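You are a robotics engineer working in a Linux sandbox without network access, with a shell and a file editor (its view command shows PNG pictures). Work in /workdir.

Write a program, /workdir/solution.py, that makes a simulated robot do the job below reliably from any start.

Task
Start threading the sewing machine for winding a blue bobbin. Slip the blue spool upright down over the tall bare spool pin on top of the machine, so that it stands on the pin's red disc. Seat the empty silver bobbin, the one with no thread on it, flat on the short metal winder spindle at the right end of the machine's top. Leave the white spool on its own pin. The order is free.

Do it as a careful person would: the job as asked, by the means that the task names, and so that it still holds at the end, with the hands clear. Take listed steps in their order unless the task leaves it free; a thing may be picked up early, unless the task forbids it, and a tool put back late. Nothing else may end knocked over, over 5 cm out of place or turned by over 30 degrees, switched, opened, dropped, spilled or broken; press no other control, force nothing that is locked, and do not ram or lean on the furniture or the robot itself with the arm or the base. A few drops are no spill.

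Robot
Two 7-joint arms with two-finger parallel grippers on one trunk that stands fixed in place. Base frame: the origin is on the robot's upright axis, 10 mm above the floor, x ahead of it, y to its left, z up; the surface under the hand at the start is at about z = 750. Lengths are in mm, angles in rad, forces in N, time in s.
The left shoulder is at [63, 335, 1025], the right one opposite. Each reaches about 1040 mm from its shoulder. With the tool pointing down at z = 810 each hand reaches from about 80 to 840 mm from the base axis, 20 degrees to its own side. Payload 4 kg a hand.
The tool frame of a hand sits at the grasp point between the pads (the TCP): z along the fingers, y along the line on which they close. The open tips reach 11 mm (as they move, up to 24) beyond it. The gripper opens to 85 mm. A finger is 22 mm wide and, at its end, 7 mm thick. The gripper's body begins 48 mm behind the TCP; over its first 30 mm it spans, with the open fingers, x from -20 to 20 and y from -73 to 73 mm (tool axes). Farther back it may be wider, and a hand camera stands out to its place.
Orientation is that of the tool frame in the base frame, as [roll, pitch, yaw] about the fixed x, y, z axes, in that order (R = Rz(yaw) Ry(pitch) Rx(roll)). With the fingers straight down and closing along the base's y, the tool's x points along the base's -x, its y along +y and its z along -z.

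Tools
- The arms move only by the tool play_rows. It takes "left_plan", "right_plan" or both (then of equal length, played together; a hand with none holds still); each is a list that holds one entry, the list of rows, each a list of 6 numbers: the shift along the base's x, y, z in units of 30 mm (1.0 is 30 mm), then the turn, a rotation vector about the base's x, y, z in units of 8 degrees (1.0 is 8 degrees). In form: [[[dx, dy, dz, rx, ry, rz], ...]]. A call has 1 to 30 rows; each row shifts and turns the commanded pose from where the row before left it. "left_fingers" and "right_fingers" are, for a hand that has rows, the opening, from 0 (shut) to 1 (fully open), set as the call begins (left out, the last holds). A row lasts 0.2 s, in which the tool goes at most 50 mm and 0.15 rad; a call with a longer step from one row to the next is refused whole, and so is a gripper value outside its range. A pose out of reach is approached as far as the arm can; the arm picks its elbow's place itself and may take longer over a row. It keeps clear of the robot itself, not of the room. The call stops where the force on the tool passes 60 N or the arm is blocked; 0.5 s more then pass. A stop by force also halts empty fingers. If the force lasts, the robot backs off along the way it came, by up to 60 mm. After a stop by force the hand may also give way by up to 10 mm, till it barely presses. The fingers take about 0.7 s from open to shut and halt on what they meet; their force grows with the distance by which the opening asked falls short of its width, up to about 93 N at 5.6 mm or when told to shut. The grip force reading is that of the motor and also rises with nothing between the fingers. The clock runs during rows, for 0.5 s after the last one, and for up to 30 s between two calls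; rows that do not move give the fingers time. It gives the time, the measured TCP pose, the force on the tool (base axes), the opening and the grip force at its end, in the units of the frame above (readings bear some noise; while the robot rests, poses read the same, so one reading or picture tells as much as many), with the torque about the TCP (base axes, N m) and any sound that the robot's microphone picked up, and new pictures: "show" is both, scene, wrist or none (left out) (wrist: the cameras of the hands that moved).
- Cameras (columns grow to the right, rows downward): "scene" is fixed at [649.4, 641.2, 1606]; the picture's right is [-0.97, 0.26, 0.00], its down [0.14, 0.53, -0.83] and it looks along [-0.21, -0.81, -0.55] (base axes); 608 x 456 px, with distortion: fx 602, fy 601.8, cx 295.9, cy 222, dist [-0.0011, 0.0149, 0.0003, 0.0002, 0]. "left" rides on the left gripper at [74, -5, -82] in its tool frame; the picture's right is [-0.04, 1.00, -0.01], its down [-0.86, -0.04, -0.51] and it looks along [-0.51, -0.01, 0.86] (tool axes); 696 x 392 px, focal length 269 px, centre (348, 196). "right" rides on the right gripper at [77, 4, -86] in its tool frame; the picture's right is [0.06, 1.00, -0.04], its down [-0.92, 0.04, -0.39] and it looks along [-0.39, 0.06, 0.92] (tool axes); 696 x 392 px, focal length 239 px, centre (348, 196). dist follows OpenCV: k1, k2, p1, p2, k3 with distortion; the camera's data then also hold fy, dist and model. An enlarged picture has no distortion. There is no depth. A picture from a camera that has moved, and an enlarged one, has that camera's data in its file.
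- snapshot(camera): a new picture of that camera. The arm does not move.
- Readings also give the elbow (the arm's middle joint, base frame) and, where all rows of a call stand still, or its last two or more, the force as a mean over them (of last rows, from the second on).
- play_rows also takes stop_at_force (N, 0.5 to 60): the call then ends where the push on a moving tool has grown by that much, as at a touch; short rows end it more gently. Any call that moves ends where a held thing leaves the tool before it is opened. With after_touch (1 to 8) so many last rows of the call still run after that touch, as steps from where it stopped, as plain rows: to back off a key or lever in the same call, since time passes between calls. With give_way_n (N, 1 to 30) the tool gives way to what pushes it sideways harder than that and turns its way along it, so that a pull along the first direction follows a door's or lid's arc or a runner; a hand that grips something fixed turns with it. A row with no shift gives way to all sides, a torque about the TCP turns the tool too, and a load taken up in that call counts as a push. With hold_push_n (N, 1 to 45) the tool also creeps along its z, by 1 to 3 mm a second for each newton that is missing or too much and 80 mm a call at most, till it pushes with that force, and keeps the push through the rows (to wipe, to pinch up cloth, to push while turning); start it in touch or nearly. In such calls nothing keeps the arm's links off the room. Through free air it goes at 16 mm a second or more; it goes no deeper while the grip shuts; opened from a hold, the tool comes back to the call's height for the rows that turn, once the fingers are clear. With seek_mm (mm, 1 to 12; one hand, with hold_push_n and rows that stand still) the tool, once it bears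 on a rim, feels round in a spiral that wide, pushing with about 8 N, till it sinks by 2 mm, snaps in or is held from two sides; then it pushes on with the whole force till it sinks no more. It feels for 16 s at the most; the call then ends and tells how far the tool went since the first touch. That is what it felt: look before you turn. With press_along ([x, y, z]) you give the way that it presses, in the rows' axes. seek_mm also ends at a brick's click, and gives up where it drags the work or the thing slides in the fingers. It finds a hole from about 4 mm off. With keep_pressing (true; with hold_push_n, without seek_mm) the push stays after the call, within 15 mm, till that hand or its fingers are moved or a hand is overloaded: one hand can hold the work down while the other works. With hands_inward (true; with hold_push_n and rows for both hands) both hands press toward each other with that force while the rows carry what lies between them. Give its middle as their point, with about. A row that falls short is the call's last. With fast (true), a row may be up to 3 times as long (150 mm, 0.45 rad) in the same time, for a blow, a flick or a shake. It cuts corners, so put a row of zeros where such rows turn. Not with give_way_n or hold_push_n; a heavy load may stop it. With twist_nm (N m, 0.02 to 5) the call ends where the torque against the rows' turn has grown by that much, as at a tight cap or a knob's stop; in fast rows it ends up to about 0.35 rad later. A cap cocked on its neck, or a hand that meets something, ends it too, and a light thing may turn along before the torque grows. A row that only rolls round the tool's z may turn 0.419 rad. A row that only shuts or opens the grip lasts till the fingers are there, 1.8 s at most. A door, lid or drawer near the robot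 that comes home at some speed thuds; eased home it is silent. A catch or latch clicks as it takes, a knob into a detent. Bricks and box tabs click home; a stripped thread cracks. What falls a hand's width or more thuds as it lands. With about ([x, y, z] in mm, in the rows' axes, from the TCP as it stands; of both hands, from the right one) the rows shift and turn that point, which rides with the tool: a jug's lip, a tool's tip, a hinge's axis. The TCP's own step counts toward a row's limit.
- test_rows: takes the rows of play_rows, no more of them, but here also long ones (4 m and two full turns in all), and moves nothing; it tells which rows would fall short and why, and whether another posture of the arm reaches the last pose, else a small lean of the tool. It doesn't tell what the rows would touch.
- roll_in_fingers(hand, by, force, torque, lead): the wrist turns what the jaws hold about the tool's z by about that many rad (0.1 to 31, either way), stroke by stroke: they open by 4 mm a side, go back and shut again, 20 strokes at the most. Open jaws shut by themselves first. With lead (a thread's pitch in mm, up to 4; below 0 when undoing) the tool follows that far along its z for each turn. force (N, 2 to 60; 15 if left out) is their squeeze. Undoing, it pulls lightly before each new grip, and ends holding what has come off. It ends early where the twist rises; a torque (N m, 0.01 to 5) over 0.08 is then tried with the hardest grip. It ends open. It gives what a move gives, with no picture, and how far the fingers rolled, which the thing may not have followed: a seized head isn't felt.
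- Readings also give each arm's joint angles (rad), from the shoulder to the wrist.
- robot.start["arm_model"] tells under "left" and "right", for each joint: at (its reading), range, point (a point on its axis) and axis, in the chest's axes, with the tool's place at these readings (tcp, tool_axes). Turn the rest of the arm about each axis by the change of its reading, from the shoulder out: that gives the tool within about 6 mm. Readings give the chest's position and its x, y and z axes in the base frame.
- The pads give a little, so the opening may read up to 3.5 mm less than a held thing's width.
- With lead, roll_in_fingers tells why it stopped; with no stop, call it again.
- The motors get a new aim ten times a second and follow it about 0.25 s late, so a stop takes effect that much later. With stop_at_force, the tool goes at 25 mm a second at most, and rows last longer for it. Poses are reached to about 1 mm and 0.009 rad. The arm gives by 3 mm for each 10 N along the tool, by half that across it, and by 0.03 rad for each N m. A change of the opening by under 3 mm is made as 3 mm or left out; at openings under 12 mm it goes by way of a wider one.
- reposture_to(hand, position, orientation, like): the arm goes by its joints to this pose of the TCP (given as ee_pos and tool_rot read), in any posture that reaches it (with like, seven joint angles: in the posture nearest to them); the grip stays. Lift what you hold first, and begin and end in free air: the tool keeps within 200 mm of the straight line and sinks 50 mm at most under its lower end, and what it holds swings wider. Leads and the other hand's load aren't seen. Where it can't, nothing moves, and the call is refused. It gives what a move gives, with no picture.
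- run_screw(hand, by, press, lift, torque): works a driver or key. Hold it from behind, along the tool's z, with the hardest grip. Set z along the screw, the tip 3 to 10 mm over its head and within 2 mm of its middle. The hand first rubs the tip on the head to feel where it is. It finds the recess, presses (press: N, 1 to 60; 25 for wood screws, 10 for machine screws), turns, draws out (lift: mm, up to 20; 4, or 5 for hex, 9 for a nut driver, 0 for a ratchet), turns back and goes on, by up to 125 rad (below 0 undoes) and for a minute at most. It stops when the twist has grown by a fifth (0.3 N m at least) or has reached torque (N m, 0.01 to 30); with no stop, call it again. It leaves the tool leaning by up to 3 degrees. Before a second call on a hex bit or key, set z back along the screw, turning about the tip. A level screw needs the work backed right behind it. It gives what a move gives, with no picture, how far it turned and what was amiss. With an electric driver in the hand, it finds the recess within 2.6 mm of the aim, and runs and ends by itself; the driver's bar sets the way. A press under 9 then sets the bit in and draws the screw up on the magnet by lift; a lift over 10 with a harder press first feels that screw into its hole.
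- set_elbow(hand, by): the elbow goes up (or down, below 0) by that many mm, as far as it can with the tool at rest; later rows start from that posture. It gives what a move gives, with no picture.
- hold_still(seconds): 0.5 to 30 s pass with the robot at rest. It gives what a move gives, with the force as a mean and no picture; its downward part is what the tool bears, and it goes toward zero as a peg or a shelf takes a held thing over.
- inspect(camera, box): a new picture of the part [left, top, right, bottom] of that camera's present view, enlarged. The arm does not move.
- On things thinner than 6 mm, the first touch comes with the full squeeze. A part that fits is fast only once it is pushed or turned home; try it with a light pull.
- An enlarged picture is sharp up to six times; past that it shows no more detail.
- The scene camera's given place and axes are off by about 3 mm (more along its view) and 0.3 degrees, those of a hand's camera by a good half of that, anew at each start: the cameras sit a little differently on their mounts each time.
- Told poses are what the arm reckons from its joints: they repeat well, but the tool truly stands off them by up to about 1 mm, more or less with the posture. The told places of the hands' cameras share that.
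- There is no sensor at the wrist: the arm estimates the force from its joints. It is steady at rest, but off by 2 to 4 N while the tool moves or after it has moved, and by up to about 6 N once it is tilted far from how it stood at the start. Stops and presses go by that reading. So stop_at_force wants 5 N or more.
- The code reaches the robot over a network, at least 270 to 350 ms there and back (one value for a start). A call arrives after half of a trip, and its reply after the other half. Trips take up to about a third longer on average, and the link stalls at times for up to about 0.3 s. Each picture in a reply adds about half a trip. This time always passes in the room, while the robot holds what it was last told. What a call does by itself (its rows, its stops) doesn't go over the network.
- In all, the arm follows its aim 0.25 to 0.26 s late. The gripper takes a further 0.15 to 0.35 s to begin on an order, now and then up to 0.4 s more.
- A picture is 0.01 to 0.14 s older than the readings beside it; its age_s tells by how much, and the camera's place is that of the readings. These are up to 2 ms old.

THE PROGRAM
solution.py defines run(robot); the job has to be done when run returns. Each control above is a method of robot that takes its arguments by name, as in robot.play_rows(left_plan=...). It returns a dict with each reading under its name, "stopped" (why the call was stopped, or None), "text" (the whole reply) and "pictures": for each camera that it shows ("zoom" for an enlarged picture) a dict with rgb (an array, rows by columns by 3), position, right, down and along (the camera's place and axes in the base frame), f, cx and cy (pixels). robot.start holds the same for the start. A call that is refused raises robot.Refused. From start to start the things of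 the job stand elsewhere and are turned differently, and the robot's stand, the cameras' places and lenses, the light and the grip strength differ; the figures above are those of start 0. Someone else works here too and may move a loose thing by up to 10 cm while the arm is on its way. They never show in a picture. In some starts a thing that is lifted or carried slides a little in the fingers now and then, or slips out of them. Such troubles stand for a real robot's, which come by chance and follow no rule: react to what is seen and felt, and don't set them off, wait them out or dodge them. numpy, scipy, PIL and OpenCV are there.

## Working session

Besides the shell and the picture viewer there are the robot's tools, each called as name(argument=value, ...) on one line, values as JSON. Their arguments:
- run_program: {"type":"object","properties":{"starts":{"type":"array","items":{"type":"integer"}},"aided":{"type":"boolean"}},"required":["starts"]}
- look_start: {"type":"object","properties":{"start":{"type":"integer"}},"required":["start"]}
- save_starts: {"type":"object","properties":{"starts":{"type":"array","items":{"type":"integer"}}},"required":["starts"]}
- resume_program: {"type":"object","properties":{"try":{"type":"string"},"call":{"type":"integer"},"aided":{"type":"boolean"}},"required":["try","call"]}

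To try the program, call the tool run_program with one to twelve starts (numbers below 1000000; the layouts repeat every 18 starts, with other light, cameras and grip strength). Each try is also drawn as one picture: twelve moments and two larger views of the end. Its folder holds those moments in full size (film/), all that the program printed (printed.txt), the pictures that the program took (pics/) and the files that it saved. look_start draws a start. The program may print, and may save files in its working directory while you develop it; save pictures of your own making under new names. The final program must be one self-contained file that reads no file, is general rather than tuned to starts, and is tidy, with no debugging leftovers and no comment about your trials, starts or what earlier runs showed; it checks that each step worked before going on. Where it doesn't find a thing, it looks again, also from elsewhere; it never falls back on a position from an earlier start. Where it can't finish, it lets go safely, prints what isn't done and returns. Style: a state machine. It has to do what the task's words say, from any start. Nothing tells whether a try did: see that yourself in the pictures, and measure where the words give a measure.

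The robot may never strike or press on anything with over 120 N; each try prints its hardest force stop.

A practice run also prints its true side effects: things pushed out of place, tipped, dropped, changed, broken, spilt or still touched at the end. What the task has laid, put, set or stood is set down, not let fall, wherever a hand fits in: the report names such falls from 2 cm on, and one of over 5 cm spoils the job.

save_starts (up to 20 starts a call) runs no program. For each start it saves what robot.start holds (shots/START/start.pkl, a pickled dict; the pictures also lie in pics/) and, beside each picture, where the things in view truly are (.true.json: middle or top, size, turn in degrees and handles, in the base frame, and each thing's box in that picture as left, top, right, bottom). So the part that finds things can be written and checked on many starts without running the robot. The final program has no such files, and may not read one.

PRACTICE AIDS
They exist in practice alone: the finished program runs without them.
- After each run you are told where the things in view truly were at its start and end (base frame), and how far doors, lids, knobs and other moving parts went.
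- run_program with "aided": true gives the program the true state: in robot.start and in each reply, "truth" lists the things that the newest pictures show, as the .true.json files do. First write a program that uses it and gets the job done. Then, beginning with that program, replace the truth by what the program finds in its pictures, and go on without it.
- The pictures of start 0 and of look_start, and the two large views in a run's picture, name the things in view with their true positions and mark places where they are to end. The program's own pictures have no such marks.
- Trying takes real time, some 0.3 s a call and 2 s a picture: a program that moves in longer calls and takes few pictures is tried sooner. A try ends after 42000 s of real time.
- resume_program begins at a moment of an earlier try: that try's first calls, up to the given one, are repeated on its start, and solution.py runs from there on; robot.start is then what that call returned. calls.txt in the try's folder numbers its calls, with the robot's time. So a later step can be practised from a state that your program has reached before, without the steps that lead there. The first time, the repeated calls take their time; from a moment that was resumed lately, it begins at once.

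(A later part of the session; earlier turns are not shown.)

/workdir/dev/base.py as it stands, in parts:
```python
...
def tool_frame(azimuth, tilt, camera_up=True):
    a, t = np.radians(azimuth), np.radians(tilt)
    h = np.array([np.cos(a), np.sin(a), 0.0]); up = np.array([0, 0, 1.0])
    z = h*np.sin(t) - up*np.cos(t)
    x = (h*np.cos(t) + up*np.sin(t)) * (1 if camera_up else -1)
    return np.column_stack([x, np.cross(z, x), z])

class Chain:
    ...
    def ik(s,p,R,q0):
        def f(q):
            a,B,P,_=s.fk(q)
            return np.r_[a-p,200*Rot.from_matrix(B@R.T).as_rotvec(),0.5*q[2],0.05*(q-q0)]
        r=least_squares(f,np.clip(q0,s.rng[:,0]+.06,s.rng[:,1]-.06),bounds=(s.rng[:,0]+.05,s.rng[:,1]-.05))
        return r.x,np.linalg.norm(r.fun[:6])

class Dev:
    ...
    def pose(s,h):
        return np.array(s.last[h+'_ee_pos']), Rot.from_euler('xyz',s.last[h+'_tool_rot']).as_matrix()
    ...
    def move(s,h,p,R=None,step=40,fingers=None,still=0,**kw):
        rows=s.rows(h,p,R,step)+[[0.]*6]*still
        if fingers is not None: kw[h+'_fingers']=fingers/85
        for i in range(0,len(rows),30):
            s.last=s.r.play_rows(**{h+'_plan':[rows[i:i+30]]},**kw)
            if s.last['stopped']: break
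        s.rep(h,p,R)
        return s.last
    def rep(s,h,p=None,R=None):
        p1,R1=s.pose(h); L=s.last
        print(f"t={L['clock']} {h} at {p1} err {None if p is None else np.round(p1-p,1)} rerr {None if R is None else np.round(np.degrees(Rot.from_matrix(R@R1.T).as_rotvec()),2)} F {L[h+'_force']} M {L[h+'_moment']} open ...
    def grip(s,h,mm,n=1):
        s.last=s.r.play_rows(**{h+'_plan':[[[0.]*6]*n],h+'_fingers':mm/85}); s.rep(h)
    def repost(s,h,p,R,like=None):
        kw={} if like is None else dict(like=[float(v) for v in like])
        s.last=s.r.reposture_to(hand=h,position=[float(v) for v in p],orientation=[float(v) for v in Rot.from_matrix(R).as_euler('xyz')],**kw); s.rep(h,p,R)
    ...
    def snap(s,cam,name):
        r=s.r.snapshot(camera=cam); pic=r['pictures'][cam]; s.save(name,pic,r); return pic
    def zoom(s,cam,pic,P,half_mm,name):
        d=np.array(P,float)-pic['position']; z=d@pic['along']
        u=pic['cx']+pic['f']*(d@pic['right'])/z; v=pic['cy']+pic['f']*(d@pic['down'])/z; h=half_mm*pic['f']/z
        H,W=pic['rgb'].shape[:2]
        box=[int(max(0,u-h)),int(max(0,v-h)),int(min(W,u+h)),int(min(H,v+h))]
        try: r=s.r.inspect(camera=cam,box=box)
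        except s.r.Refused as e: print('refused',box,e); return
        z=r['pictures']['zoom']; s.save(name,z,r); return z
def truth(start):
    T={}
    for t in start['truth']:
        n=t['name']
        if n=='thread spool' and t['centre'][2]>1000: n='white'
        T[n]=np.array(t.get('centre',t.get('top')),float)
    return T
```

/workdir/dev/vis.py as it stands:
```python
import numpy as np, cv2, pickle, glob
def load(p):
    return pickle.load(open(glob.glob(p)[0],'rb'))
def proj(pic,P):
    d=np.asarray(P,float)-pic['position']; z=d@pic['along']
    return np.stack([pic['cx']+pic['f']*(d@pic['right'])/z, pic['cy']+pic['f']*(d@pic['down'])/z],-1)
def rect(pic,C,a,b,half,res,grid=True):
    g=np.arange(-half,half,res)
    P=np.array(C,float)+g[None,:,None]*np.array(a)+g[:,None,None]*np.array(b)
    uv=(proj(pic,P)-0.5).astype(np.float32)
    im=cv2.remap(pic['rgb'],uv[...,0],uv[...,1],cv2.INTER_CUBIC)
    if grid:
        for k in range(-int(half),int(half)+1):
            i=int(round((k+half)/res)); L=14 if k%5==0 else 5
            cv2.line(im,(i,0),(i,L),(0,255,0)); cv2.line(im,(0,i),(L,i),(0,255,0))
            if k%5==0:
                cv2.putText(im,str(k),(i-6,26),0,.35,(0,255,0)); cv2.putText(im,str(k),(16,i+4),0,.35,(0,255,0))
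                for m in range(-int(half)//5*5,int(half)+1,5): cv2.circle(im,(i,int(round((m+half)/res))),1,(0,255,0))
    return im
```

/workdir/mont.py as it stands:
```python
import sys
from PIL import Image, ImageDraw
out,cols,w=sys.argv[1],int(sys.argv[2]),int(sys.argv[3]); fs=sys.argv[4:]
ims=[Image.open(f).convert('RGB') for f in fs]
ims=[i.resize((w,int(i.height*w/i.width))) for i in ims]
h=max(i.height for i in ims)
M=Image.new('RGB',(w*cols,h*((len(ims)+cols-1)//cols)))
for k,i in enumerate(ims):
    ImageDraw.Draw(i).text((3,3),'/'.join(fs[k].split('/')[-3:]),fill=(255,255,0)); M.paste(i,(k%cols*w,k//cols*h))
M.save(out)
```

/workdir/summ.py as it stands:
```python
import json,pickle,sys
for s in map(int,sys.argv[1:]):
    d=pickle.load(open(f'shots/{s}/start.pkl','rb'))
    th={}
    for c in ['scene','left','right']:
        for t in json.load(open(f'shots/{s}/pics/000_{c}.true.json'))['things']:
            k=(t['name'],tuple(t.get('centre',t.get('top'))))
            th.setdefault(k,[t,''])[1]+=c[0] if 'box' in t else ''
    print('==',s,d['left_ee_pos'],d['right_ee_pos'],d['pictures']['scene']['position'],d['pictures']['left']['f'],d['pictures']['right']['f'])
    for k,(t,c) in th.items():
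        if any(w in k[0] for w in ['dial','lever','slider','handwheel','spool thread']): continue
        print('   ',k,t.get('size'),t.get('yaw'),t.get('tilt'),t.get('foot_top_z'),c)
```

View /tmp/a.png

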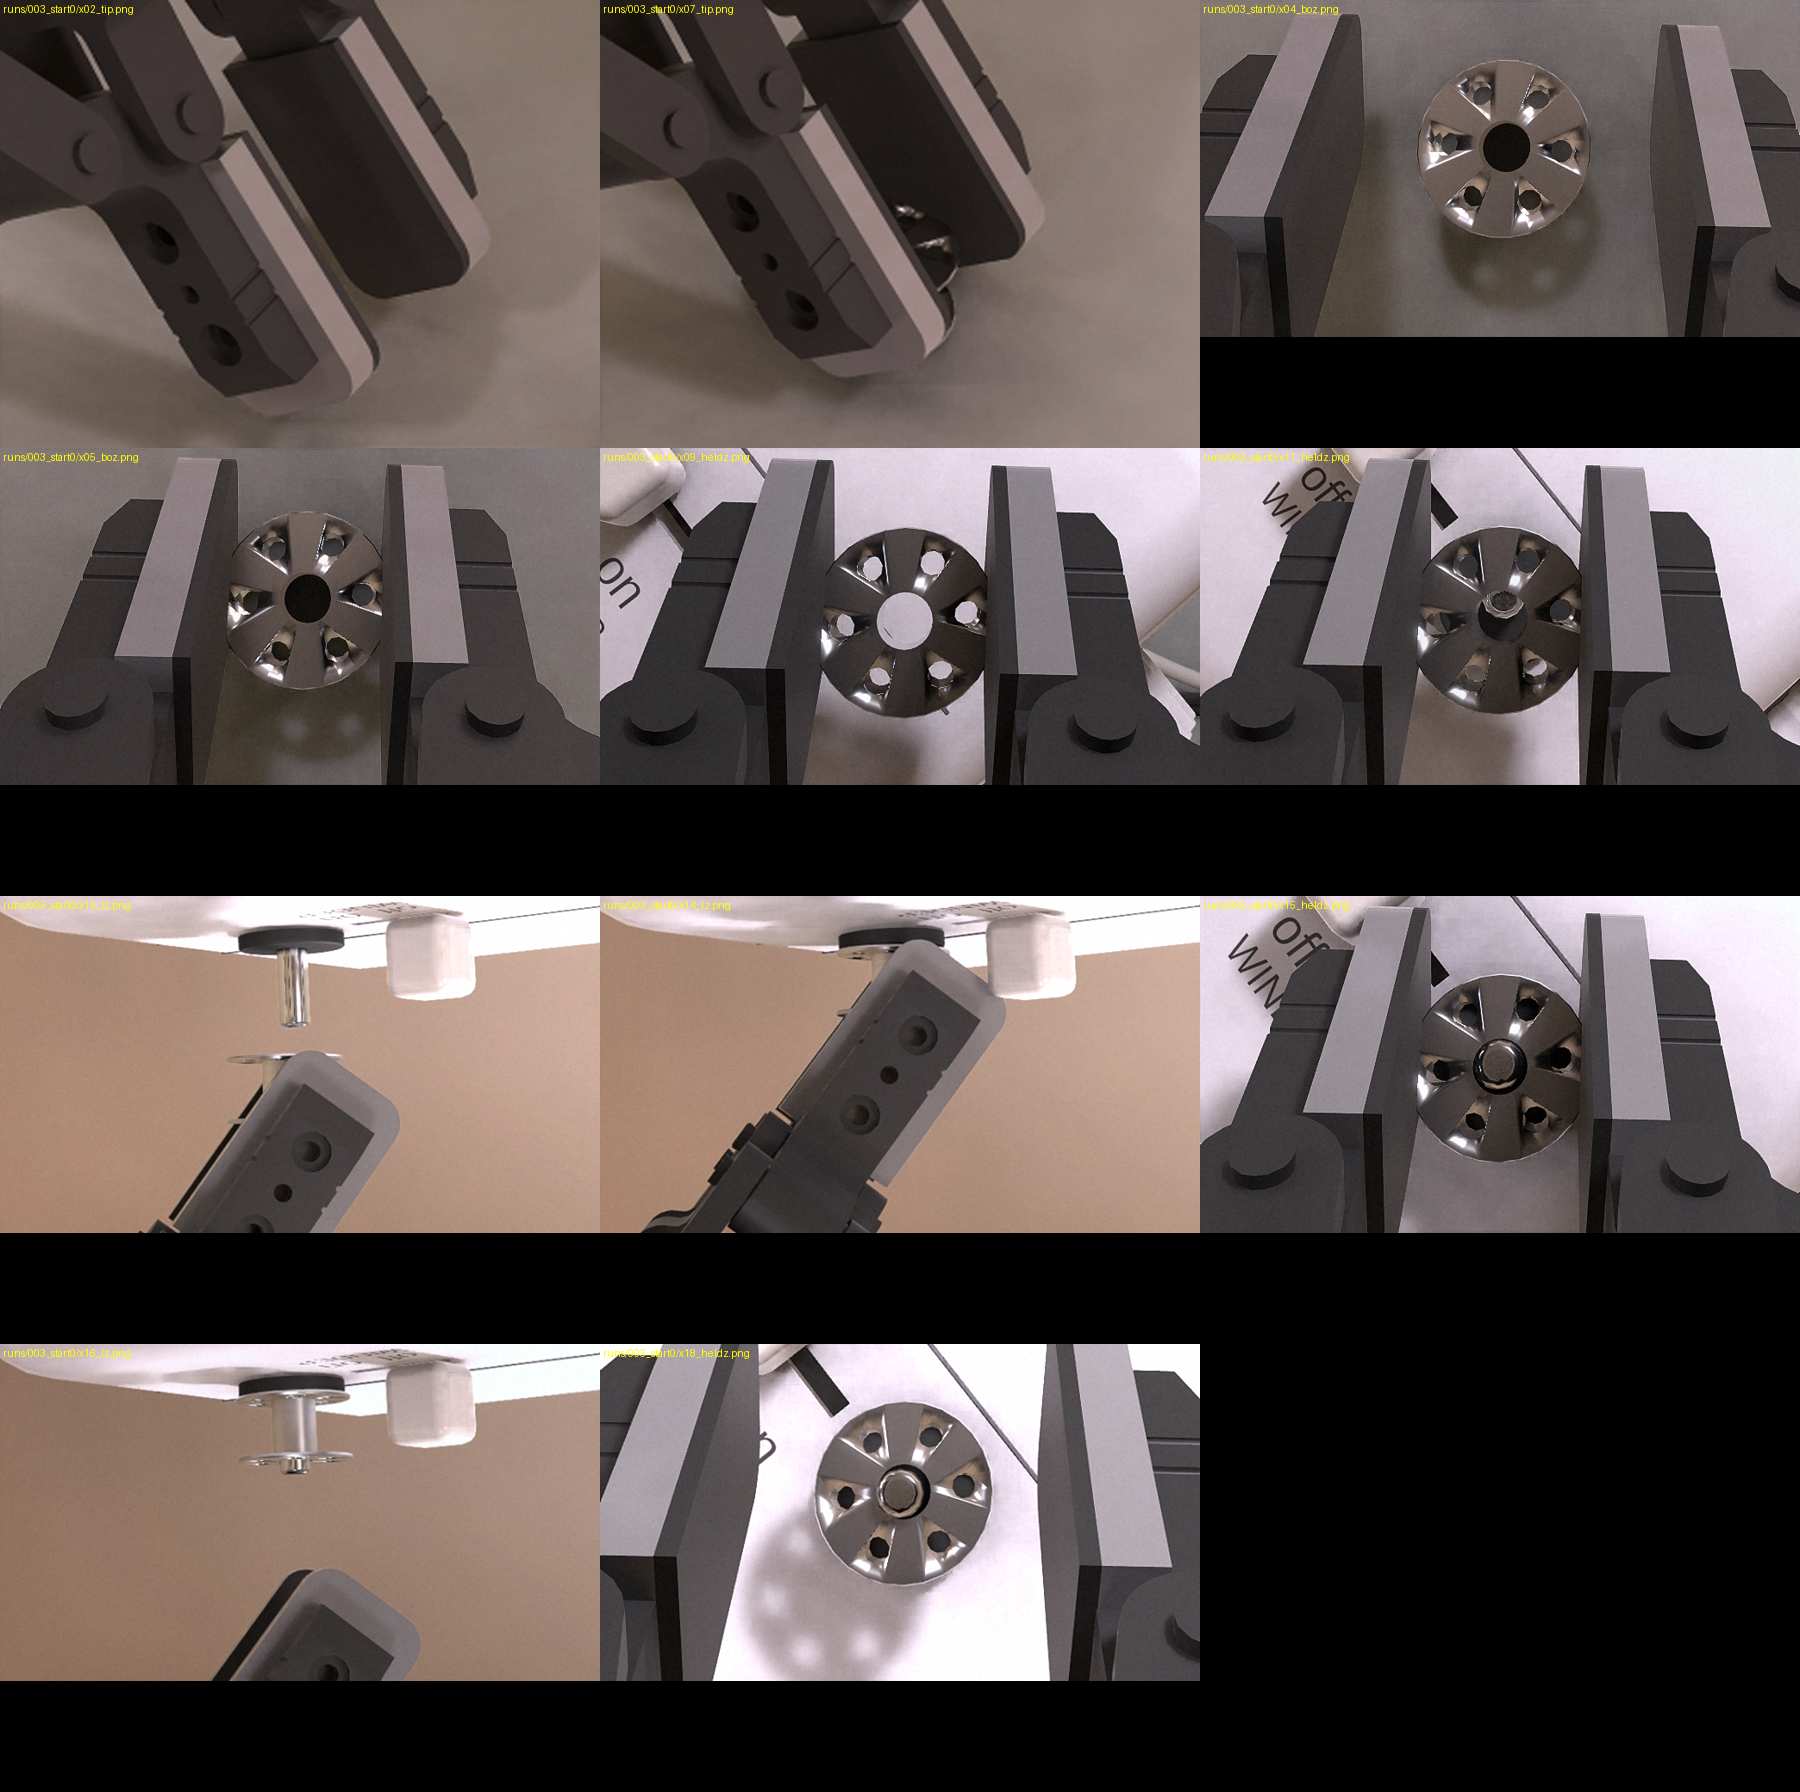

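```bash
cd /workdir
cat > dev/e3.py <<'E'

def run(robot):
    import sys
    out=sys.stdout; sys.stdout=open('log.txt','w')
    try: run2(robot)
    finally: sys.stdout.close(); sys.stdout=out
def run2(robot):
    np.set_printoptions(precision=2,suppress=True)
    D=Dev(robot); T=truth(robot.start)
    S=robot.start
    cr=Chain(S['arm_model']['right'],np.array(S['chest position']))
    sp,bo,pin,wi=T['thread spool'],T['empty bobbin'],T['right spool pin'],T['bobbin winder']
    H=lambda az: np.array([np.cos(np.radians(az)),np.sin(np.radians(az)),0])
    def thing(name):
        c=[t for t in D.last['truth'] if t['name']==name and (name!='thread spool' or np.hypot(*(np.array(t['centre'])-pin-[0,46,24])[:2])>12)]
        return c[0] if c else None
    def inhand(name,tag):
        t=thing(name); p,R=D.pose('right')
        if t is None: print('INH',tag,name,None); return
        v=R.T@(np.array(t['centre'])-p); print('INH',tag,name,D.last['clock'],t['centre'],'tilt',t['tilt'],'tool',v,'open',D.last['right_opening'],D.last['right_finger_force'],D.last['stopped'],[l for l in D.last['text'].split('\n') if 'sound' in l or 'hear' in l]); return v
    D.move('left',[300,400,S['left_ee_pos'][2]-30])
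    R=tool_frame(30,42); p=np.array([500,-80,1220.])
    q,e=cr.ik(p,R,np.array([.5,.3,0,1.2,0,1,0.]))
    D.repost('right',p,R,q)
    D.snap('right','msurvey')
    for az,tl,off in [(10,42,[-30,0,110]),(60,48,[0,-50,100])]:
        D.move('right',(pin+wi)/2+off,tool_frame(az,tl))
        pic=D.snap('right','mview'); D.zoom('right',pic,pin,24,'redz'); D.zoom('right',pic,wi,18,'blackz')
    D.move('right',pin+[0,0,92],tool_frame(45,43))
    pic=D.snap('right','mview'); D.zoom('right',pic,pin,24,'redz'); D.zoom('right',pic,wi,18,'blackz')
    D.move('right',wi+[0,0,90],tool_frame(45,38)); D.move('right',wi+[0,0,50]-6*H(45),tool_frame(45,38))
    pic=D.snap('right','mview'); D.zoom('right',pic,pin,24,'redz'); D.zoom('right',pic,wi,18,'blackz')
    D.move('right',wi+[0,0,100])
    D.move('right',[420,-250,1130],tool_frame(90,35))
    D.move('right',[400,-330,1020],tool_frame(90,30))
    pic=D.snap('right','tsurvey'); D.zoom('right',pic,bo,25,'bofar'); D.zoom('right',pic,sp,40,'spfar')
    # spool
    nm='thread spool'; R=tool_frame(100,43)
    D.move('right',sp+[0,-50,90],R)
    pic=D.snap('right','sp'); D.last=robot.hold_still(seconds=.5); inhand(nm,'hover'); sp=np.array(thing(nm)['centre']); D.zoom('right',pic,sp+[0,0,24],22,'spz')
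    D.move('right',sp+[0,0,65],R,fingers=50)
    pic=D.snap('right','sp'); inhand(nm,'hover2');sp=np.array(thing(nm)['centre']); D.zoom('right',pic,sp+[0,0,24],22,'spz')
    D.move('right',sp+[0,0,65],R)
    D.move('right',sp+[0,0,12]-2*H(100),R,step=15); inhand(nm,'down')
    pic=D.snap('right','sp'); D.zoom('right',pic,sp+[0,0,24],18,'spopen')
    D.grip('right',21); inhand(nm,'grip'); D.zoom('right',pic,sp+[0,0,24],18,'spgrip'); hp,hc=pic,sp+[0,0,24]
    ok=True
    for i,(p,R) in enumerate([(sp+[0,0,60],R),(sp+[0,0,200],R),(np.r_[sp[:2],pin[2]+110],tool_frame(70,43)),(pin+[-45,-20,110],tool_frame(45,43))]):
        D.move('right',p,R,step=30); v=inhand(nm,f'carry{i}')
        if D.last['stopped'] or v is None or np.linalg.norm(v)>40: ok=False; break
    if ok:
        D.zoom('right',hp,hc,18,'spheld')
        D.move('right',pin+[0,0,24+59]-R@v,R,step=10); v=inhand(nm,'over')
        D.move('right',pin+[0,0,24+57]-R@v,R,step=10)
        D.zoom('right',hp,hc,18,'spover')
        D.last=robot.play_rows(right_plan=[[[0.]*6]*5],hold_push_n=6,seek_mm=3,press_along=[0,0,-1]); print(D.last['text'].split('\n')[-4]); D.rep('right'); inhand(nm,'seek')
        D.zoom('right',hp,hc,18,'spin')
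        D.grip('right',34)
        D.move('right',D.pose('right')[0]+[0,0,60],step=10); inhand(nm,'left')
        pic=D.snap('right','spdone'); D.zoom('right',pic,pin+[0,0,48],22,'spdonez')
    else:
        D.last=robot.hold_still(seconds=2); D.snap('right','lost'); D.snap('scene','lost'); D.last=robot.hold_still(seconds=.5); inhand(nm,'lost')
    D.move('right',[450,-150,1150],tool_frame(80,38),fingers=85)
    nm='empty bobbin'; az=120; R=tool_frame(az,38)
    D.move('right',bo+[0,0,90]-50*H(az),R)
    pic=D.snap('right','bo'); D.last=robot.hold_still(seconds=.5); inhand(nm,'hover'); bo=np.array(thing(nm)['centre']); D.zoom('right',pic,bo+[0,0,6],20,'boz')
    D.move('right',bo+[0,0,55]-6*H(az),R,fingers=34)
    pic=D.snap('right','bo'); inhand(nm,'hover2'); bo=np.array(thing(nm)['centre']); D.zoom('right',pic,bo+[0,0,6],20,'boz')
    D.move('right',bo+[0,0,55]-6*H(az),R)
    D.move('right',bo+[0,0,28]-6*H(az),R,step=10)
    D.move('right',bo+[0,0,15]-6*H(az),R,step=1,stop_at_force=6); inhand(nm,'touch')
    D.move('right',D.pose('right')[0]+[0,0,1.5])
    pic=D.snap('right','bo'); D.zoom('right',pic,bo+[0,0,6],16,'boopen')
    D.grip('right',16); inhand(nm,'grip'); hp,hc=pic,bo+[0,0,6]; D.zoom('right',hp,hc,16,'bogrip')
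    ok=True
    for i,(p,R) in enumerate([(bo+[0,0,70],R),(bo+[0,0,200],R),([430,-130,wi[2]+80],tool_frame(80,38)),(wi+[20,-10,80],tool_frame(45,38)),(wi+[20,-10,50],tool_frame(45,38))]):
        D.move('right',p,R,step=30); v=inhand(nm,f'carry{i}')
        if D.last['stopped'] or v is None or np.linalg.norm(v)>40: ok=False; break
    if ok:
        D.zoom('right',hp,hc,16,'boheld')
        D.move('right',wi+[0,0,25]-R@v,R,step=10); v=inhand(nm,'over')
        D.move('right',wi+[0,0,22]-R@v,R,step=10)
        D.zoom('right',hp,hc,16,'boover')
        D.last=robot.play_rows(right_plan=[[[0.]*6]*5],hold_push_n=6,seek_mm=3,press_along=[0,0,-1]); print(D.last['text'].split('\n')[-4]); D.rep('right'); inhand(nm,'seek')
        D.zoom('right',hp,hc,16,'boin')
        D.grip('right',28)
        D.move('right',D.pose('right')[0]+[0,0,40],step=10); inhand(nm,'left')
        pic=D.snap('right','bodone'); D.zoom('right',pic,wi+[0,0,12],16,'bodonez')
        D.move('right',D.pose('right')[0]+[-40,-40,10],fingers=85)
        pic=D.snap('right','bodone'); D.zoom('right',pic,wi+[0,0,12],16,'bodonez');D.zoom('right',pic,pin+[0,0,48],22,'spdonez')
    else:
        D.last=robot.hold_still(seconds=2); D.snap('right','lost'); D.snap('scene','lost'); D.last=robot.hold_still(seconds=.5); inhand(nm,'lost')
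E
cat dev/base.py dev/e3.py > solution.py
```

```text
(no output)
```

run_program(starts=[1,2,3,4,5,6,7,8], aided=true)

```text
start 1: the program ran to its end; ended at 139 s after 88 calls; force stops 0; side effects: none; picture: runs/004_start1/film.png
truly, at the start (base frame, mm): thread spool middle [455.0, 48.0, 781.0], turned -86.0 degrees; right spool pin top [702.0, 151.0, 1049.0], turned -86.0 degrees; empty bobbin middle [384.0, 18.0, 763.0], turned 9.0 degrees; bobbin winder top [673.0, 82.0, 1051.0], turned -86.0 degrees; spool thread middle [655.0, 195.0, 1034.0]; thread tension dial middle [627.0, 279.0, 1020.0], turned to -0.0 degrees (shut -90.0, open 90.0); bobbin winder switch middle [671.0, 110.0, 1056.0], slid to 0.0 (shut 0.0, open 10.0); speed slider middle [633.0, 217.0, 992.0], slid to 20.0 (shut 0.0, open 40.0); bobbin winder spindle middle [673.0, 82.0, 1053.0], turned to 0.0 degrees (shut 0.0, open 360.0); thread spool middle [699.0, 196.0, 1073.0], turned -86.0 degrees; take-up lever middle [646.0, 335.0, 1043.0], slid to 0.0 (shut -1.0, open 51.0); stitch pattern dial middle [615.0, 97.0, 942.0], turned to -60.0 degrees (shut -60.0, open 60.0)
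truly, at the end (base frame, mm): thread spool middle [702.0, 150.0, 1073.0], turned -144.0 degrees; right spool pin top [702.0, 151.0, 1049.0], turned -86.0 degrees; empty bobbin middle [673.0, 82.0, 1057.0], turned -68.0 degrees; bobbin winder top [673.0, 82.0, 1051.0], turned -86.0 degrees; bobbin winder spindle middle [673.0, 82.0, 1053.0], turned to -3.3 degrees (shut 0.0, open 360.0); bobbin winder switch middle [671.0, 110.0, 1056.0], slid to 0.0 (shut 0.0, open 10.0); handwheel middle [691.0, 33.0, 992.0], turned to 0.0 degrees (shut 0.0, open 360.0); thread spool middle [699.0, 196.0, 1073.0], turned -86.0 degrees; spool thread middle [655.0, 195.0, 1034.0]; stitch pattern dial middle [615.0, 97.0, 942.0], turned to -60.0 degrees (shut -60.0, open 60.0); speed slider middle [633.0, 217.0, 992.0], slid to 20.0 (shut 0.0, open 40.0); stitch length dial middle [615.0, 97.0, 878.0], turned to -50.0 degrees (shut -100.0, open 100.0); thread tension dial middle [627.0, 279.0, 1020.0], turned to -0.0 degrees (shut -90.0, open 90.0); sewing machine middle [678.0, 224.0, 930.0], turned -86.0 degrees; sewing machine power switch middle [659.0, 38.0, 842.0], slid to 10.0 (shut 0.0, open 10.0); bobbin door middle [621.0, 340.0, 819.0], turned to -0.0 degrees (shut 0.0, open 95.0)
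truly, parts that move: thread tension dial turns from -90 (shut) to 90 (open) degrees: -0 at the start, -0 to -0 on the way, -0 at the end; bobbin winder switch slides from 0 (shut) to 10 (open) mm: 0 at the start, 0 to 0 on the way, 0 at the end; speed slider slides from 0 (shut) to 40 (open) mm: 20 at the start, 20 to 20 on the way, 20 at the end; bobbin winder spindle turns from 0 (shut) to 360 (open) degrees: 0 at the start, -3.3 to 0 on the way, -3.3 at the end; take-up lever slides from -1 (shut) to 51 (open) mm: 0 at the start, 0 to 0 on the way, 0 at the end; stitch pattern dial turns from -60 (shut) to 60 (open) degrees: -60 at the start, -60 to -60 on the way, -60 at the end; handwheel turns from 0 (shut) to 360 (open) degrees: 0 at the start, 0 to 0 on the way, 0 at the end; stitch length dial turns from -100 (shut) to 100 (open) degrees: -50 at the start, -50 to -50 on the way, -50 at the end

start 2: the program ran to its end; ended at 136 s after 88 calls; force stops 0; side effects: none; picture: runs/004_start2/film.png
truly, at the start (base frame, mm): thread spool middle [425.0, -103.0, 787.0], turned -96.0 degrees; right spool pin top [686.0, -44.0, 1054.0], turned -96.0 degrees; empty bobbin middle [422.0, -310.0, 768.0], turned 60.0 degrees; bobbin winder top [646.0, -106.0, 1057.0], turned -96.0 degrees; take-up lever middle [662.0, 147.0, 1048.0], slid to 0.0 (shut -1.0, open 51.0); thread tension dial middle [633.0, 96.0, 1026.0], turned to -0.0 degrees (shut -90.0, open 90.0); acrylic extension table middle [619.0, 187.0, 805.0], turned -96.0 degrees; spool thread middle [679.0, 104.0, 1039.0]; speed slider middle [629.0, 33.0, 998.0], slid to 20.0 (shut 0.0, open 40.0); needle threader lever middle [677.0, 172.0, 892.0], slid to -0.1 (shut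 0.0, open 11.0); bobbin winder spindle middle [646.0, -106.0, 1058.0], turned to 0.0 degrees (shut 0.0, open 360.0); threader barrel middle [673.0, 163.0, 879.0], turned to -0.0 degrees (shut 0.0, open 52.0); bobbin winder switch middle [648.0, -79.0, 1061.0], slid to 0.0 (shut 0.0, open 10.0); tweezers middle [560.0, 471.0, 765.0], turned -57.0 degrees; bobbin door middle [638.0, 156.0, 824.0], turned to -0.0 degrees (shut 0.0, open 95.0)
truly, at the end (base frame, mm): thread spool middle [685.0, -43.0, 1078.0], turned -153.0 degrees; right spool pin top [686.0, -44.0, 1054.0], turned -96.0 degrees; empty bobbin middle [645.0, -107.0, 1062.0], turned -20.0 degrees; bobbin winder top [646.0, -106.0, 1057.0], turned -96.0 degrees; bobbin winder spindle middle [646.0, -106.0, 1058.0], turned to 4.0 degrees (shut 0.0, open 360.0); bobbin winder switch middle [648.0, -79.0, 1061.0], slid to 0.0 (shut 0.0, open 10.0); handwheel middle [655.0, -158.0, 998.0], turned to 0.0 degrees (shut 0.0, open 360.0); thread spool middle [690.0, 2.0, 1078.0], turned -96.0 degrees; stitch pattern dial middle [591.0, -82.0, 948.0], turned to -60.0 degrees (shut -60.0, open 60.0); speed slider middle [629.0, 33.0, 998.0], slid to 20.0 (shut 0.0, open 40.0); stitch length dial middle [591.0, -82.0, 884.0], turned to -50.0 degrees (shut -100.0, open 100.0); thread tension dial middle [633.0, 96.0, 1026.0], turned to -0.0 degrees (shut -90.0, open 90.0); sewing machine middle [674.0, 32.0, 936.0], turned -96.0 degrees; spool thread middle [679.0, 104.0, 1039.0]; sewing machine power switch middle [625.0, -148.0, 848.0], slid to 10.0 (shut 0.0, open 10.0); take-up lever middle [662.0, 147.0, 1048.0], slid to 0.0 (shut -1.0, open 51.0)
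truly, parts that move: take-up lever slides from -1 (shut) to 51 (open) mm: 0 at the start, 0 to 0 on the way, 0 at the end; thread tension dial turns from -90 (shut) to 90 (open) degrees: -0 at the start, -0 to -0 on the way, -0 at the end; speed slider slides from 0 (shut) to 40 (open) mm: 20 at the start, 20 to 20 on the way, 20 at the end; needle threader lever slides from 0 (shut) to 11 (open) mm: -0.1 at the start, -0.1 to -0.1 on the way, -0.1 at the end; bobbin winder spindle turns from 0 (shut) to 360 (open) degrees: 0 at the start, 0 to 4.1 on the way, 4 at the end; threader barrel turns from 0 (shut) to 52 (open) degrees: -0 at the start, -0 to -0 on the way, -0 at the end; bobbin winder switch slides from 0 (shut) to 10 (open) mm: 0 at the start, 0 to 0 on the way, 0 at the end; bobbin door turns from 0 (shut) to 95 (open) degrees: -0 at the start, -0 to -0 on the way, -0 at the end

start 3: the program ran to its end; ended at 124 s after 88 calls; force stops 0; side effects: none; picture: runs/004_start3/film.png
truly, at the start (base frame, mm): thread spool middle [495.0, -23.0, 783.0], turned -94.0 degrees; right spool pin top [754.0, 44.0, 1051.0], turned -94.0 degrees; empty bobbin middle [330.0, -97.0, 765.0], turned 179.0 degrees; bobbin winder top [715.0, -20.0, 1053.0], turned -94.0 degrees; thread tension dial middle [697.0, 182.0, 1022.0], turned to -0.0 degrees (shut -90.0, open 90.0); bobbin winder switch middle [717.0, 8.0, 1057.0], slid to 0.0 (shut 0.0, open 10.0); speed slider middle [695.0, 119.0, 994.0], slid to 20.0 (shut 0.0, open 40.0); bobbin winder spindle middle [715.0, -20.0, 1054.0], turned to 0.0 degrees (shut 0.0, open 360.0); thread spool middle [757.0, 90.0, 1075.0], turned -94.0 degrees; take-up lever middle [724.0, 234.0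, 1044.0], slid to 0.0 (shut -1.0, open 51.0)
truly, at the end (base frame, mm): thread spool middle [753.0, 43.0, 1075.0], turned -155.0 degrees; right spool pin top [754.0, 44.0, 1051.0], turned -94.0 degrees; empty bobbin middle [715.0, -20.0, 1059.0], turned 104.0 degrees; bobbin winder top [715.0, -20.0, 1053.0], turned -94.0 degrees; bobbin winder spindle middle [715.0, -20.0, 1054.0], turned to 4.0 degrees (shut 0.0, open 360.0); bobbin winder switch middle [717.0, 8.0, 1057.0], slid to 0.0 (shut 0.0, open 10.0); handwheel middle [726.0, -72.0, 994.0], turned to 0.0 degrees (shut 0.0, open 360.0); thread spool middle [757.0, 90.0, 1075.0], turned -94.0 degrees; stitch pattern dial middle [660.0, 3.0, 944.0], turned to -60.0 degrees (shut -60.0, open 60.0); speed slider middle [695.0, 119.0, 994.0], slid to 20.0 (shut 0.0, open 40.0); stitch length dial middle [660.0, 3.0, 880.0], turned to -50.0 degrees (shut -100.0, open 100.0); thread tension dial middle [697.0, 182.0, 1022.0], turned to -0.0 degrees (shut -90.0, open 90.0); spool thread middle [734.0, 189.0, 1038.0]; sewing machine middle [740.0, 119.0, 932.0], turned -94.0 degrees; sewing machine power switch middle [696.0, -62.0, 844.0], slid to 10.0 (shut 0.0, open 10.0); take-up lever middle [724.0, 234.0, 1044.0], slid to 0.0 (shut -1.0, open 51.0)
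truly, parts that move: thread tension dial turns from -90 (shut) to 90 (open) degrees: -0 at the start, -0 to -0 on the way, -0 at the end; bobbin winder switch slides from 0 (shut) to 10 (open) mm: 0 at the start, 0 to 0 on the way, 0 at the end; speed slider slides from 0 (shut) to 40 (open) mm: 20 at the start, 20 to 20 on the way, 20 at the end; bobbin winder spindle turns from 0 (shut) to 360 (open) degrees: 0 at the start, 0 to 4 on the way, 4 at the end; take-up lever slides from -1 (shut) to 51 (open) mm: 0 at the start, 0 to 0 on the way, 0 at the end; handwheel turns from 0 (shut) to 360 (open) degrees: 0 at the start, 0 to 0 on the way, 0 at the end; stitch pattern dial turns from -60 (shut) to 60 (open) degrees: -60 at the start, -60 to -60 on the way, -60 at the end; stitch length dial turns from -100 (shut) to 100 (open) degrees: -50 at the start, -50 to -50 on the way, -50 at the end

start 4: the program ran to its end; ended at 138 s after 88 calls; force stops 0; side effects: none; picture: runs/004_start4/film.png
truly, at the start (base frame, mm): thread spool middle [423.0, -65.0, 786.0], turned -89.0 degrees; right spool pin top [675.0, 24.0, 1054.0], turned -89.0 degrees; empty bobbin middle [414.0, -194.0, 768.0], turned -171.0 degrees; bobbin winder top [643.0, -43.0, 1056.0], turned -89.0 degrees; thread tension dial middle [607.0, 156.0, 1025.0], turned to -0.0 degrees (shut -90.0, open 90.0); take-up lever middle [630.0, 211.0, 1047.0], slid to 0.0 (shut -1.0, open 51.0); bobbin winder switch middle [642.0, -15.0, 1060.0], slid to 0.0 (shut 0.0, open 10.0); thread spool middle [675.0, 70.0, 1078.0], turned -89.0 degrees; speed slider middle [610.0, 94.0, 997.0], slid to 20.0 (shut 0.0, open 40.0); spool thread middle [652.0, 170.0, 1038.0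]; bobbin winder spindle middle [643.0, -43.0, 1057.0], turned to 0.0 degrees (shut 0.0, open 360.0); stitch pattern dial middle [585.0, -25.0, 947.0], turned to -60.0 degrees (shut -60.0, open 60.0); handwheel middle [657.0, -94.0, 997.0], turned to 0.0 degrees (shut 0.0, open 360.0)
truly, at the end (base frame, mm): thread spool middle [676.0, 23.0, 1078.0], turned -144.0 degrees; right spool pin top [675.0, 24.0, 1054.0], turned -89.0 degrees; empty bobbin middle [643.0, -42.0, 1062.0], turned 114.0 degrees; bobbin winder top [643.0, -43.0, 1056.0], turned -89.0 degrees; bobbin winder spindle middle [643.0, -43.0, 1057.0], turned to 3.2 degrees (shut 0.0, open 360.0); bobbin winder switch middle [642.0, -15.0, 1060.0], slid to 0.0 (shut 0.0, open 10.0); handwheel middle [657.0, -94.0, 997.0], turned to 0.0 degrees (shut 0.0, open 360.0); thread spool middle [675.0, 70.0, 1078.0], turned -89.0 degrees; stitch pattern dial middle [585.0, -25.0, 947.0], turned to -60.0 degrees (shut -60.0, open 60.0); speed slider middle [610.0, 94.0, 997.0], slid to 20.0 (shut 0.0, open 40.0); stitch length dial middle [585.0, -25.0, 883.0], turned to -50.0 degrees (shut -100.0, open 100.0); thread tension dial middle [607.0, 156.0, 1025.0], turned to -0.0 degrees (shut -90.0, open 90.0); sewing machine middle [655.0, 98.0, 935.0], turned -89.0 degrees; spool thread middle [652.0, 170.0, 1038.0]; sewing machine power switch middle [626.0, -86.0, 847.0], slid to 10.0 (shut 0.0, open 10.0); take-up lever middle [630.0, 211.0, 1047.0], slid to 0.0 (shut -1.0, open 51.0)
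truly, parts that move: thread tension dial turns from -90 (shut) to 90 (open) degrees: -0 at the start, -0 to -0 on the way, -0 at the end; take-up lever slides from -1 (shut) to 51 (open) mm: 0 at the start, 0 to 0 on the way, 0 at the end; bobbin winder switch slides from 0 (shut) to 10 (open) mm: 0 at the start, 0 to 0 on the way, 0 at the end; speed slider slides from 0 (shut) to 40 (open) mm: 20 at the start, 20 to 20 on the way, 20 at the end; bobbin winder spindle turns from 0 (shut) to 360 (open) degrees: 0 at the start, 0 to 3.2 on the way, 3.2 at the end; stitch pattern dial turns from -60 (shut) to 60 (open) degrees: -60 at the start, -60 to -60 on the way, -60 at the end; handwheel turns from 0 (shut) to 360 (open) degrees: 0 at the start, 0 to 0 on the way, 0 at the end; stitch length dial turns from -100 (shut) to 100 (open) degrees: -50 at the start, -50 to -50 on the way, -50 at the end

start 5: the program ran to its end; ended at 144 s after 88 calls; force stops 0; side effects: none; picture: runs/004_start5/film.png
truly, at the start (base frame, mm): thread spool middle [482.0, -21.0, 781.0], turned -84.0 degrees; right spool pin top [726.0, 90.0, 1048.0], turned -84.0 degrees; empty bobbin middle [437.0, -72.0, 762.0], turned -127.0 degrees; bobbin winder top [699.0, 20.0, 1051.0], turned -84.0 degrees; thread tension dial middle [646.0, 216.0, 1020.0], turned to -0.0 degrees (shut -90.0, open 90.0); take-up lever middle [664.0, 272.0, 1042.0], slid to 0.0 (shut -1.0, open 51.0); spool thread middle [682.0, 212.0, 1041.0]; speed slider middle [654.0, 153.0, 992.0], slid to 20.0 (shut 0.0, open 40.0); bobbin winder spindle middle [699.0, 20.0, 1052.0], turned to 0.0 degrees (shut 0.0, open 360.0); bobbin winder switch middle [696.0, 48.0, 1055.0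], slid to 0.0 (shut 0.0, open 10.0); thread spool middle [721.0, 135.0, 1072.0], turned -84.0 degrees
truly, at the end (base frame, mm): thread spool middle [726.0, 88.0, 1072.0], turned -149.0 degrees; right spool pin top [726.0, 90.0, 1048.0], turned -84.0 degrees; empty bobbin middle [699.0, 21.0, 1056.0], turned 157.0 degrees; bobbin winder top [699.0, 20.0, 1051.0], turned -84.0 degrees; bobbin winder spindle middle [699.0, 20.0, 1052.0], turned to -1.3 degrees (shut 0.0, open 360.0); bobbin winder switch middle [696.0, 48.0, 1055.0], slid to 0.0 (shut 0.0, open 10.0); handwheel middle [718.0, -29.0, 992.0], turned to 0.0 degrees (shut 0.0, open 360.0); thread spool middle [721.0, 135.0, 1072.0], turned -84.0 degrees; stitch pattern dial middle [640.0, 33.0, 942.0], turned to -60.0 degrees (shut -60.0, open 60.0); speed slider middle [654.0, 153.0, 992.0], slid to 20.0 (shut 0.0, open 40.0); spool thread middle [682.0, 212.0, 1041.0]; stitch length dial middle [640.0, 33.0, 878.0], turned to -50.0 degrees (shut -100.0, open 100.0); thread tension dial middle [646.0, 216.0, 1020.0], turned to -0.0 degrees (shut -90.0, open 90.0); sewing machine middle [699.0, 162.0, 930.0], turned -84.0 degrees; take-up lever middle [664.0, 272.0, 1042.0], slid to 0.0 (shut -1.0, open 51.0); bobbin door middle [639.0, 276.0, 818.0], turned to -0.0 degrees (shut 0.0, open 95.0)
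truly, parts that move: thread tension dial turns from -90 (shut) to 90 (open) degrees: -0 at the start, -0 to -0 on the way, -0 at the end; take-up lever slides from -1 (shut) to 51 (open) mm: 0 at the start, 0 to 0 on the way, 0 at the end; speed slider slides from 0 (shut) to 40 (open) mm: 20 at the start, 20 to 20 on the way, 20 at the end; bobbin winder spindle turns from 0 (shut) to 360 (open) degrees: 0 at the start, -1.8 to 0 on the way, -1.3 at the end; bobbin winder switch slides from 0 (shut) to 10 (open) mm: 0 at the start, 0 to 0 on the way, 0 at the end; handwheel turns from 0 (shut) to 360 (open) degrees: 0 at the start, 0 to 0 on the way, 0 at the end; stitch pattern dial turns from -60 (shut) to 60 (open) degrees: -60 at the start, -60 to -60 on the way, -60 at the end; stitch length dial turns from -100 (shut) to 100 (open) degrees: -50 at the start, -50 to -50 on the way, -50 at the end

start 6: the program ran to its end; ended at 141 s after 88 calls; force stops 0; side effects: none; picture: runs/004_start6/film.png
truly, at the start (base frame, mm): thread spool middle [412.0, -78.0, 789.0], turned -91.0 degrees; right spool pin top [667.0, 4.0, 1056.0], turned -91.0 degrees; empty bobbin middle [305.0, -97.0, 771.0], turned -157.0 degrees; bobbin winder top [632.0, -62.0, 1059.0], turned -91.0 degrees; thread tension dial middle [602.0, 138.0, 1028.0], turned to -0.0 degrees (shut -90.0, open 90.0); take-up lever middle [626.0, 192.0, 1050.0], slid to 0.0 (shut -1.0, open 51.0); speed slider middle [603.0, 75.0, 1000.0], slid to 20.0 (shut 0.0, open 40.0); thread spool middle [667.0, 50.0, 1080.0], turned -91.0 degrees; spool thread middle [647.0, 151.0, 1041.0]; bobbin winder spindle middle [632.0, -62.0, 1060.0], turned to 0.0 degrees (shut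 0.0, open 360.0); bobbin winder switch middle [633.0, -34.0, 1063.0], slid to 0.0 (shut 0.0, open 10.0); handwheel middle [646.0, -113.0, 1000.0], turned to 0.0 degrees (shut 0.0, open 360.0); stitch pattern dial middle [575.0, -42.0, 950.0], turned to -60.0 degrees (shut -60.0, open 60.0)
truly, at the end (base frame, mm): thread spool middle [668.0, 3.0, 1080.0], turned -161.0 degrees; right spool pin top [667.0, 4.0, 1056.0], turned -91.0 degrees; empty bobbin middle [632.0, -62.0, 1065.0], turned 115.0 degrees; bobbin winder top [632.0, -62.0, 1059.0], turned -91.0 degrees; bobbin winder spindle middle [632.0, -62.0, 1060.0], turned to -1.4 degrees (shut 0.0, open 360.0); bobbin winder switch middle [633.0, -34.0, 1063.0], slid to 0.0 (shut 0.0, open 10.0); handwheel middle [646.0, -113.0, 1000.0], turned to 0.0 degrees (shut 0.0, open 360.0); thread spool middle [667.0, 50.0, 1080.0], turned -91.0 degrees; stitch pattern dial middle [575.0, -42.0, 950.0], turned to -60.0 degrees (shut -60.0, open 60.0); speed slider middle [603.0, 75.0, 1000.0], slid to 20.0 (shut 0.0, open 40.0); stitch length dial middle [575.0, -42.0, 886.0], turned to -50.0 degrees (shut -100.0, open 100.0); thread tension dial middle [602.0, 138.0, 1028.0], turned to -0.0 degrees (shut -90.0, open 90.0); sewing machine middle [649.0, 79.0, 938.0], turned -91.0 degrees; spool thread middle [647.0, 151.0, 1041.0]; sewing machine power switch middle [615.0, -105.0, 850.0], slid to 10.0 (shut 0.0, open 10.0); take-up lever middle [626.0, 192.0, 1050.0], slid to 0.0 (shut -1.0, open 51.0)
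truly, parts that move: thread tension dial turns from -90 (shut) to 90 (open) degrees: -0 at the start, -0 to -0 on the way, -0 at the end; take-up lever slides from -1 (shut) to 51 (open) mm: 0 at the start, 0 to 0 on the way, 0 at the end; speed slider slides from 0 (shut) to 40 (open) mm: 20 at the start, 20 to 20 on the way, 20 at the end; bobbin winder spindle turns from 0 (shut) to 360 (open) degrees: 0 at the start, -1.4 to 0 on the way, -1.4 at the end; bobbin winder switch slides from 0 (shut) to 10 (open) mm: 0 at the start, 0 to 0 on the way, 0 at the end; handwheel turns from 0 (shut) to 360 (open) degrees: 0 at the start, 0 to 0 on the way, 0 at the end; stitch pattern dial turns from -60 (shut) to 60 (open) degrees: -60 at the start, -60 to -60 on the way, -60 at the end; stitch length dial turns from -100 (shut) to 100 (open) degrees: -50 at the start, -50 to -50 on the way, -50 at the end

start 7: the program ran to its end; ended at 141 s after 88 calls; force stops 0; side effects: none; picture: runs/004_start7/film.png
truly, at the start (base frame, mm): thread spool middle [452.0, -31.0, 782.0], turned -96.0 degrees; right spool pin top [714.0, 25.0, 1050.0], turned -96.0 degrees; empty bobbin middle [353.0, -32.0, 764.0], turned 46.0 degrees; bobbin winder top [673.0, -37.0, 1052.0], turned -96.0 degrees; thread tension dial middle [663.0, 165.0, 1021.0], turned to -0.0 degrees (shut -90.0, open 90.0); bobbin winder spindle middle [673.0, -37.0, 1053.0], turned to 0.0 degrees (shut 0.0, open 360.0); bobbin winder switch middle [676.0, -9.0, 1056.0], slid to 0.0 (shut 0.0, open 10.0); speed slider middle [658.0, 103.0, 993.0], slid to 20.0 (shut 0.0, open 40.0); take-up lever middle [692.0, 216.0, 1043.0], slid to 0.0 (shut -1.0, open 51.0); thread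 spool middle [719.0, 71.0, 1074.0], turned -96.0 degrees; spool thread middle [701.0, 179.0, 1035.0]; handwheel middle [682.0, -89.0, 993.0], turned to 0.0 degrees (shut 0.0, open 360.0); stitch pattern dial middle [618.0, -12.0, 943.0], turned to -60.0 degrees (shut -60.0, open 60.0)
truly, at the end (base frame, mm): thread spool middle [714.0, 26.0, 1074.0], turned -154.0 degrees; right spool pin top [714.0, 25.0, 1050.0], turned -96.0 degrees; empty bobbin middle [674.0, -37.0, 1058.0], turned -22.0 degrees; bobbin winder top [673.0, -37.0, 1052.0], turned -96.0 degrees; bobbin winder spindle middle [673.0, -37.0, 1053.0], turned to -4.9 degrees (shut 0.0, open 360.0); bobbin winder switch middle [676.0, -9.0, 1056.0], slid to 0.0 (shut 0.0, open 10.0); handwheel middle [682.0, -89.0, 993.0], turned to 0.0 degrees (shut 0.0, open 360.0); thread spool middle [719.0, 71.0, 1074.0], turned -96.0 degrees; stitch pattern dial middle [618.0, -12.0, 943.0], turned to -60.0 degrees (shut -60.0, open 60.0); speed slider middle [658.0, 103.0, 993.0], slid to 20.0 (shut 0.0, open 40.0); stitch length dial middle [618.0, -12.0, 879.0], turned to -50.0 degrees (shut -100.0, open 100.0); thread tension dial middle [663.0, 165.0, 1021.0], turned to -0.0 degrees (shut -90.0, open 90.0); sewing machine middle [703.0, 101.0, 931.0], turned -96.0 degrees; spool thread middle [701.0, 179.0, 1035.0]; sewing machine power switch middle [652.0, -78.0, 843.0], slid to 10.0 (shut 0.0, open 10.0); take-up lever middle [692.0, 216.0, 1043.0], slid to 0.0 (shut -1.0, open 51.0)
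truly, parts that move: thread tension dial turns from -90 (shut) to 90 (open) degrees: -0 at the start, -0 to -0 on the way, -0 at the end; bobbin winder spindle turns from 0 (shut) to 360 (open) degrees: 0 at the start, -4.9 to 0 on the way, -4.9 at the end; bobbin winder switch slides from 0 (shut) to 10 (open) mm: 0 at the start, 0 to 0 on the way, 0 at the end; speed slider slides from 0 (shut) to 40 (open) mm: 20 at the start, 20 to 20 on the way, 20 at the end; take-up lever slides from -1 (shut) to 51 (open) mm: 0 at the start, 0 to 0 on the way, 0 at the end; handwheel turns from 0 (shut) to 360 (open) degrees: 0 at the start, 0 to 0 on the way, 0 at the end; stitch pattern dial turns from -60 (shut) to 60 (open) degrees: -60 at the start, -60 to -60 on the way, -60 at the end; stitch length dial turns from -100 (shut) to 100 (open) degrees: -50 at the start, -50 to -50 on the way, -50 at the end

start 8: the program ran to its end; ended at 134 s after 88 calls; force stops 0; side effects: none; picture: runs/004_start8/film.png
truly, at the start (base frame, mm): thread spool middle [404.0, 11.0, 790.0], turned -89.0 degrees; right spool pin top [656.0, 99.0, 1058.0], turned -89.0 degrees; empty bobbin middle [331.0, -41.0, 772.0], turned -60.0 degrees; bobbin winder top [624.0, 33.0, 1060.0], turned -89.0 degrees; thread tension dial middle [588.0, 232.0, 1029.0], turned to -0.0 degrees (shut -90.0, open 90.0); bobbin winder switch middle [623.0, 61.0, 1064.0], slid to 0.0 (shut 0.0, open 10.0); thread spool middle [656.0, 145.0, 1082.0], turned -89.0 degrees; speed slider middle [591.0, 169.0, 1001.0], slid to 20.0 (shut 0.0, open 40.0); take-up lever middle [610.0, 286.0, 1051.0], slid to 0.0 (shut -1.0, open 51.0); bobbin winder spindle middle [624.0,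 33.0, 1061.0], turned to 0.0 degrees (shut 0.0, open 360.0); spool thread middle [640.0, 236.0, 1056.0]; handwheel middle [639.0, -18.0, 1001.0], turned to 0.0 degrees (shut 0.0, open 360.0); stitch pattern dial middle [566.0, 51.0, 951.0], turned to -60.0 degrees (shut -60.0, open 60.0); start-stop button middle [594.0, 256.0, 949.0], slid to -0.0 (shut 0.0, open 2.0)
truly, at the end (base frame, mm): thread spool middle [657.0, 99.0, 1082.0], turned -145.0 degrees; right spool pin top [656.0, 99.0, 1058.0], turned -89.0 degrees; empty bobbin middle [623.0, 33.0, 1066.0], turned -118.0 degrees; bobbin winder top [624.0, 33.0, 1060.0], turned -89.0 degrees; bobbin winder spindle middle [624.0, 33.0, 1061.0], turned to -0.6 degrees (shut 0.0, open 360.0); bobbin winder switch middle [623.0, 61.0, 1064.0], slid to 0.0 (shut 0.0, open 10.0); handwheel middle [639.0, -18.0, 1001.0], turned to 0.0 degrees (shut 0.0, open 360.0); thread spool middle [656.0, 145.0, 1082.0], turned -89.0 degrees; stitch pattern dial middle [566.0, 51.0, 951.0], turned to -60.0 degrees (shut -60.0, open 60.0); speed slider middle [591.0, 169.0, 1001.0], slid to 20.0 (shut 0.0, open 40.0); stitch length dial middle [566.0, 51.0, 887.0], turned to -50.0 degrees (shut -100.0, open 100.0); thread tension dial middle [588.0, 232.0, 1029.0], turned to -0.0 degrees (shut -90.0, open 90.0); spool thread middle [640.0, 236.0, 1056.0]; sewing machine middle [636.0, 174.0, 939.0], turned -89.0 degrees; sewing machine power switch middle [607.0, -11.0, 851.0], slid to 10.0 (shut 0.0, open 10.0); take-up lever middle [610.0, 286.0, 1051.0], slid to 0.0 (shut -1.0, open 51.0)
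truly, parts that move: thread tension dial turns from -90 (shut) to 90 (open) degrees: -0 at the start, -0 to -0 on the way, -0 at the end; bobbin winder switch slides from 0 (shut) to 10 (open) mm: 0 at the start, 0 to 0 on the way, 0 at the end; speed slider slides from 0 (shut) to 40 (open) mm: 20 at the start, 20 to 20 on the way, 20 at the end; take-up lever slides from -1 (shut) to 51 (open) mm: 0 at the start, 0 to 0 on the way, 0 at the end; bobbin winder spindle turns from 0 (shut) to 360 (open) degrees: 0 at the start, -0.6 to 0 on the way, -0.6 at the end; handwheel turns from 0 (shut) to 360 (open) degrees: 0 at the start, 0 to 0 on the way, 0 at the end; stitch pattern dial turns from -60 (shut) to 60 (open) degrees: -60 at the start, -60 to -60 on the way, -60 at the end; start-stop button slides from 0 (shut) to 2 (open) mm: -0 at the start, -0 to -0 on the way, -0 at the end
```

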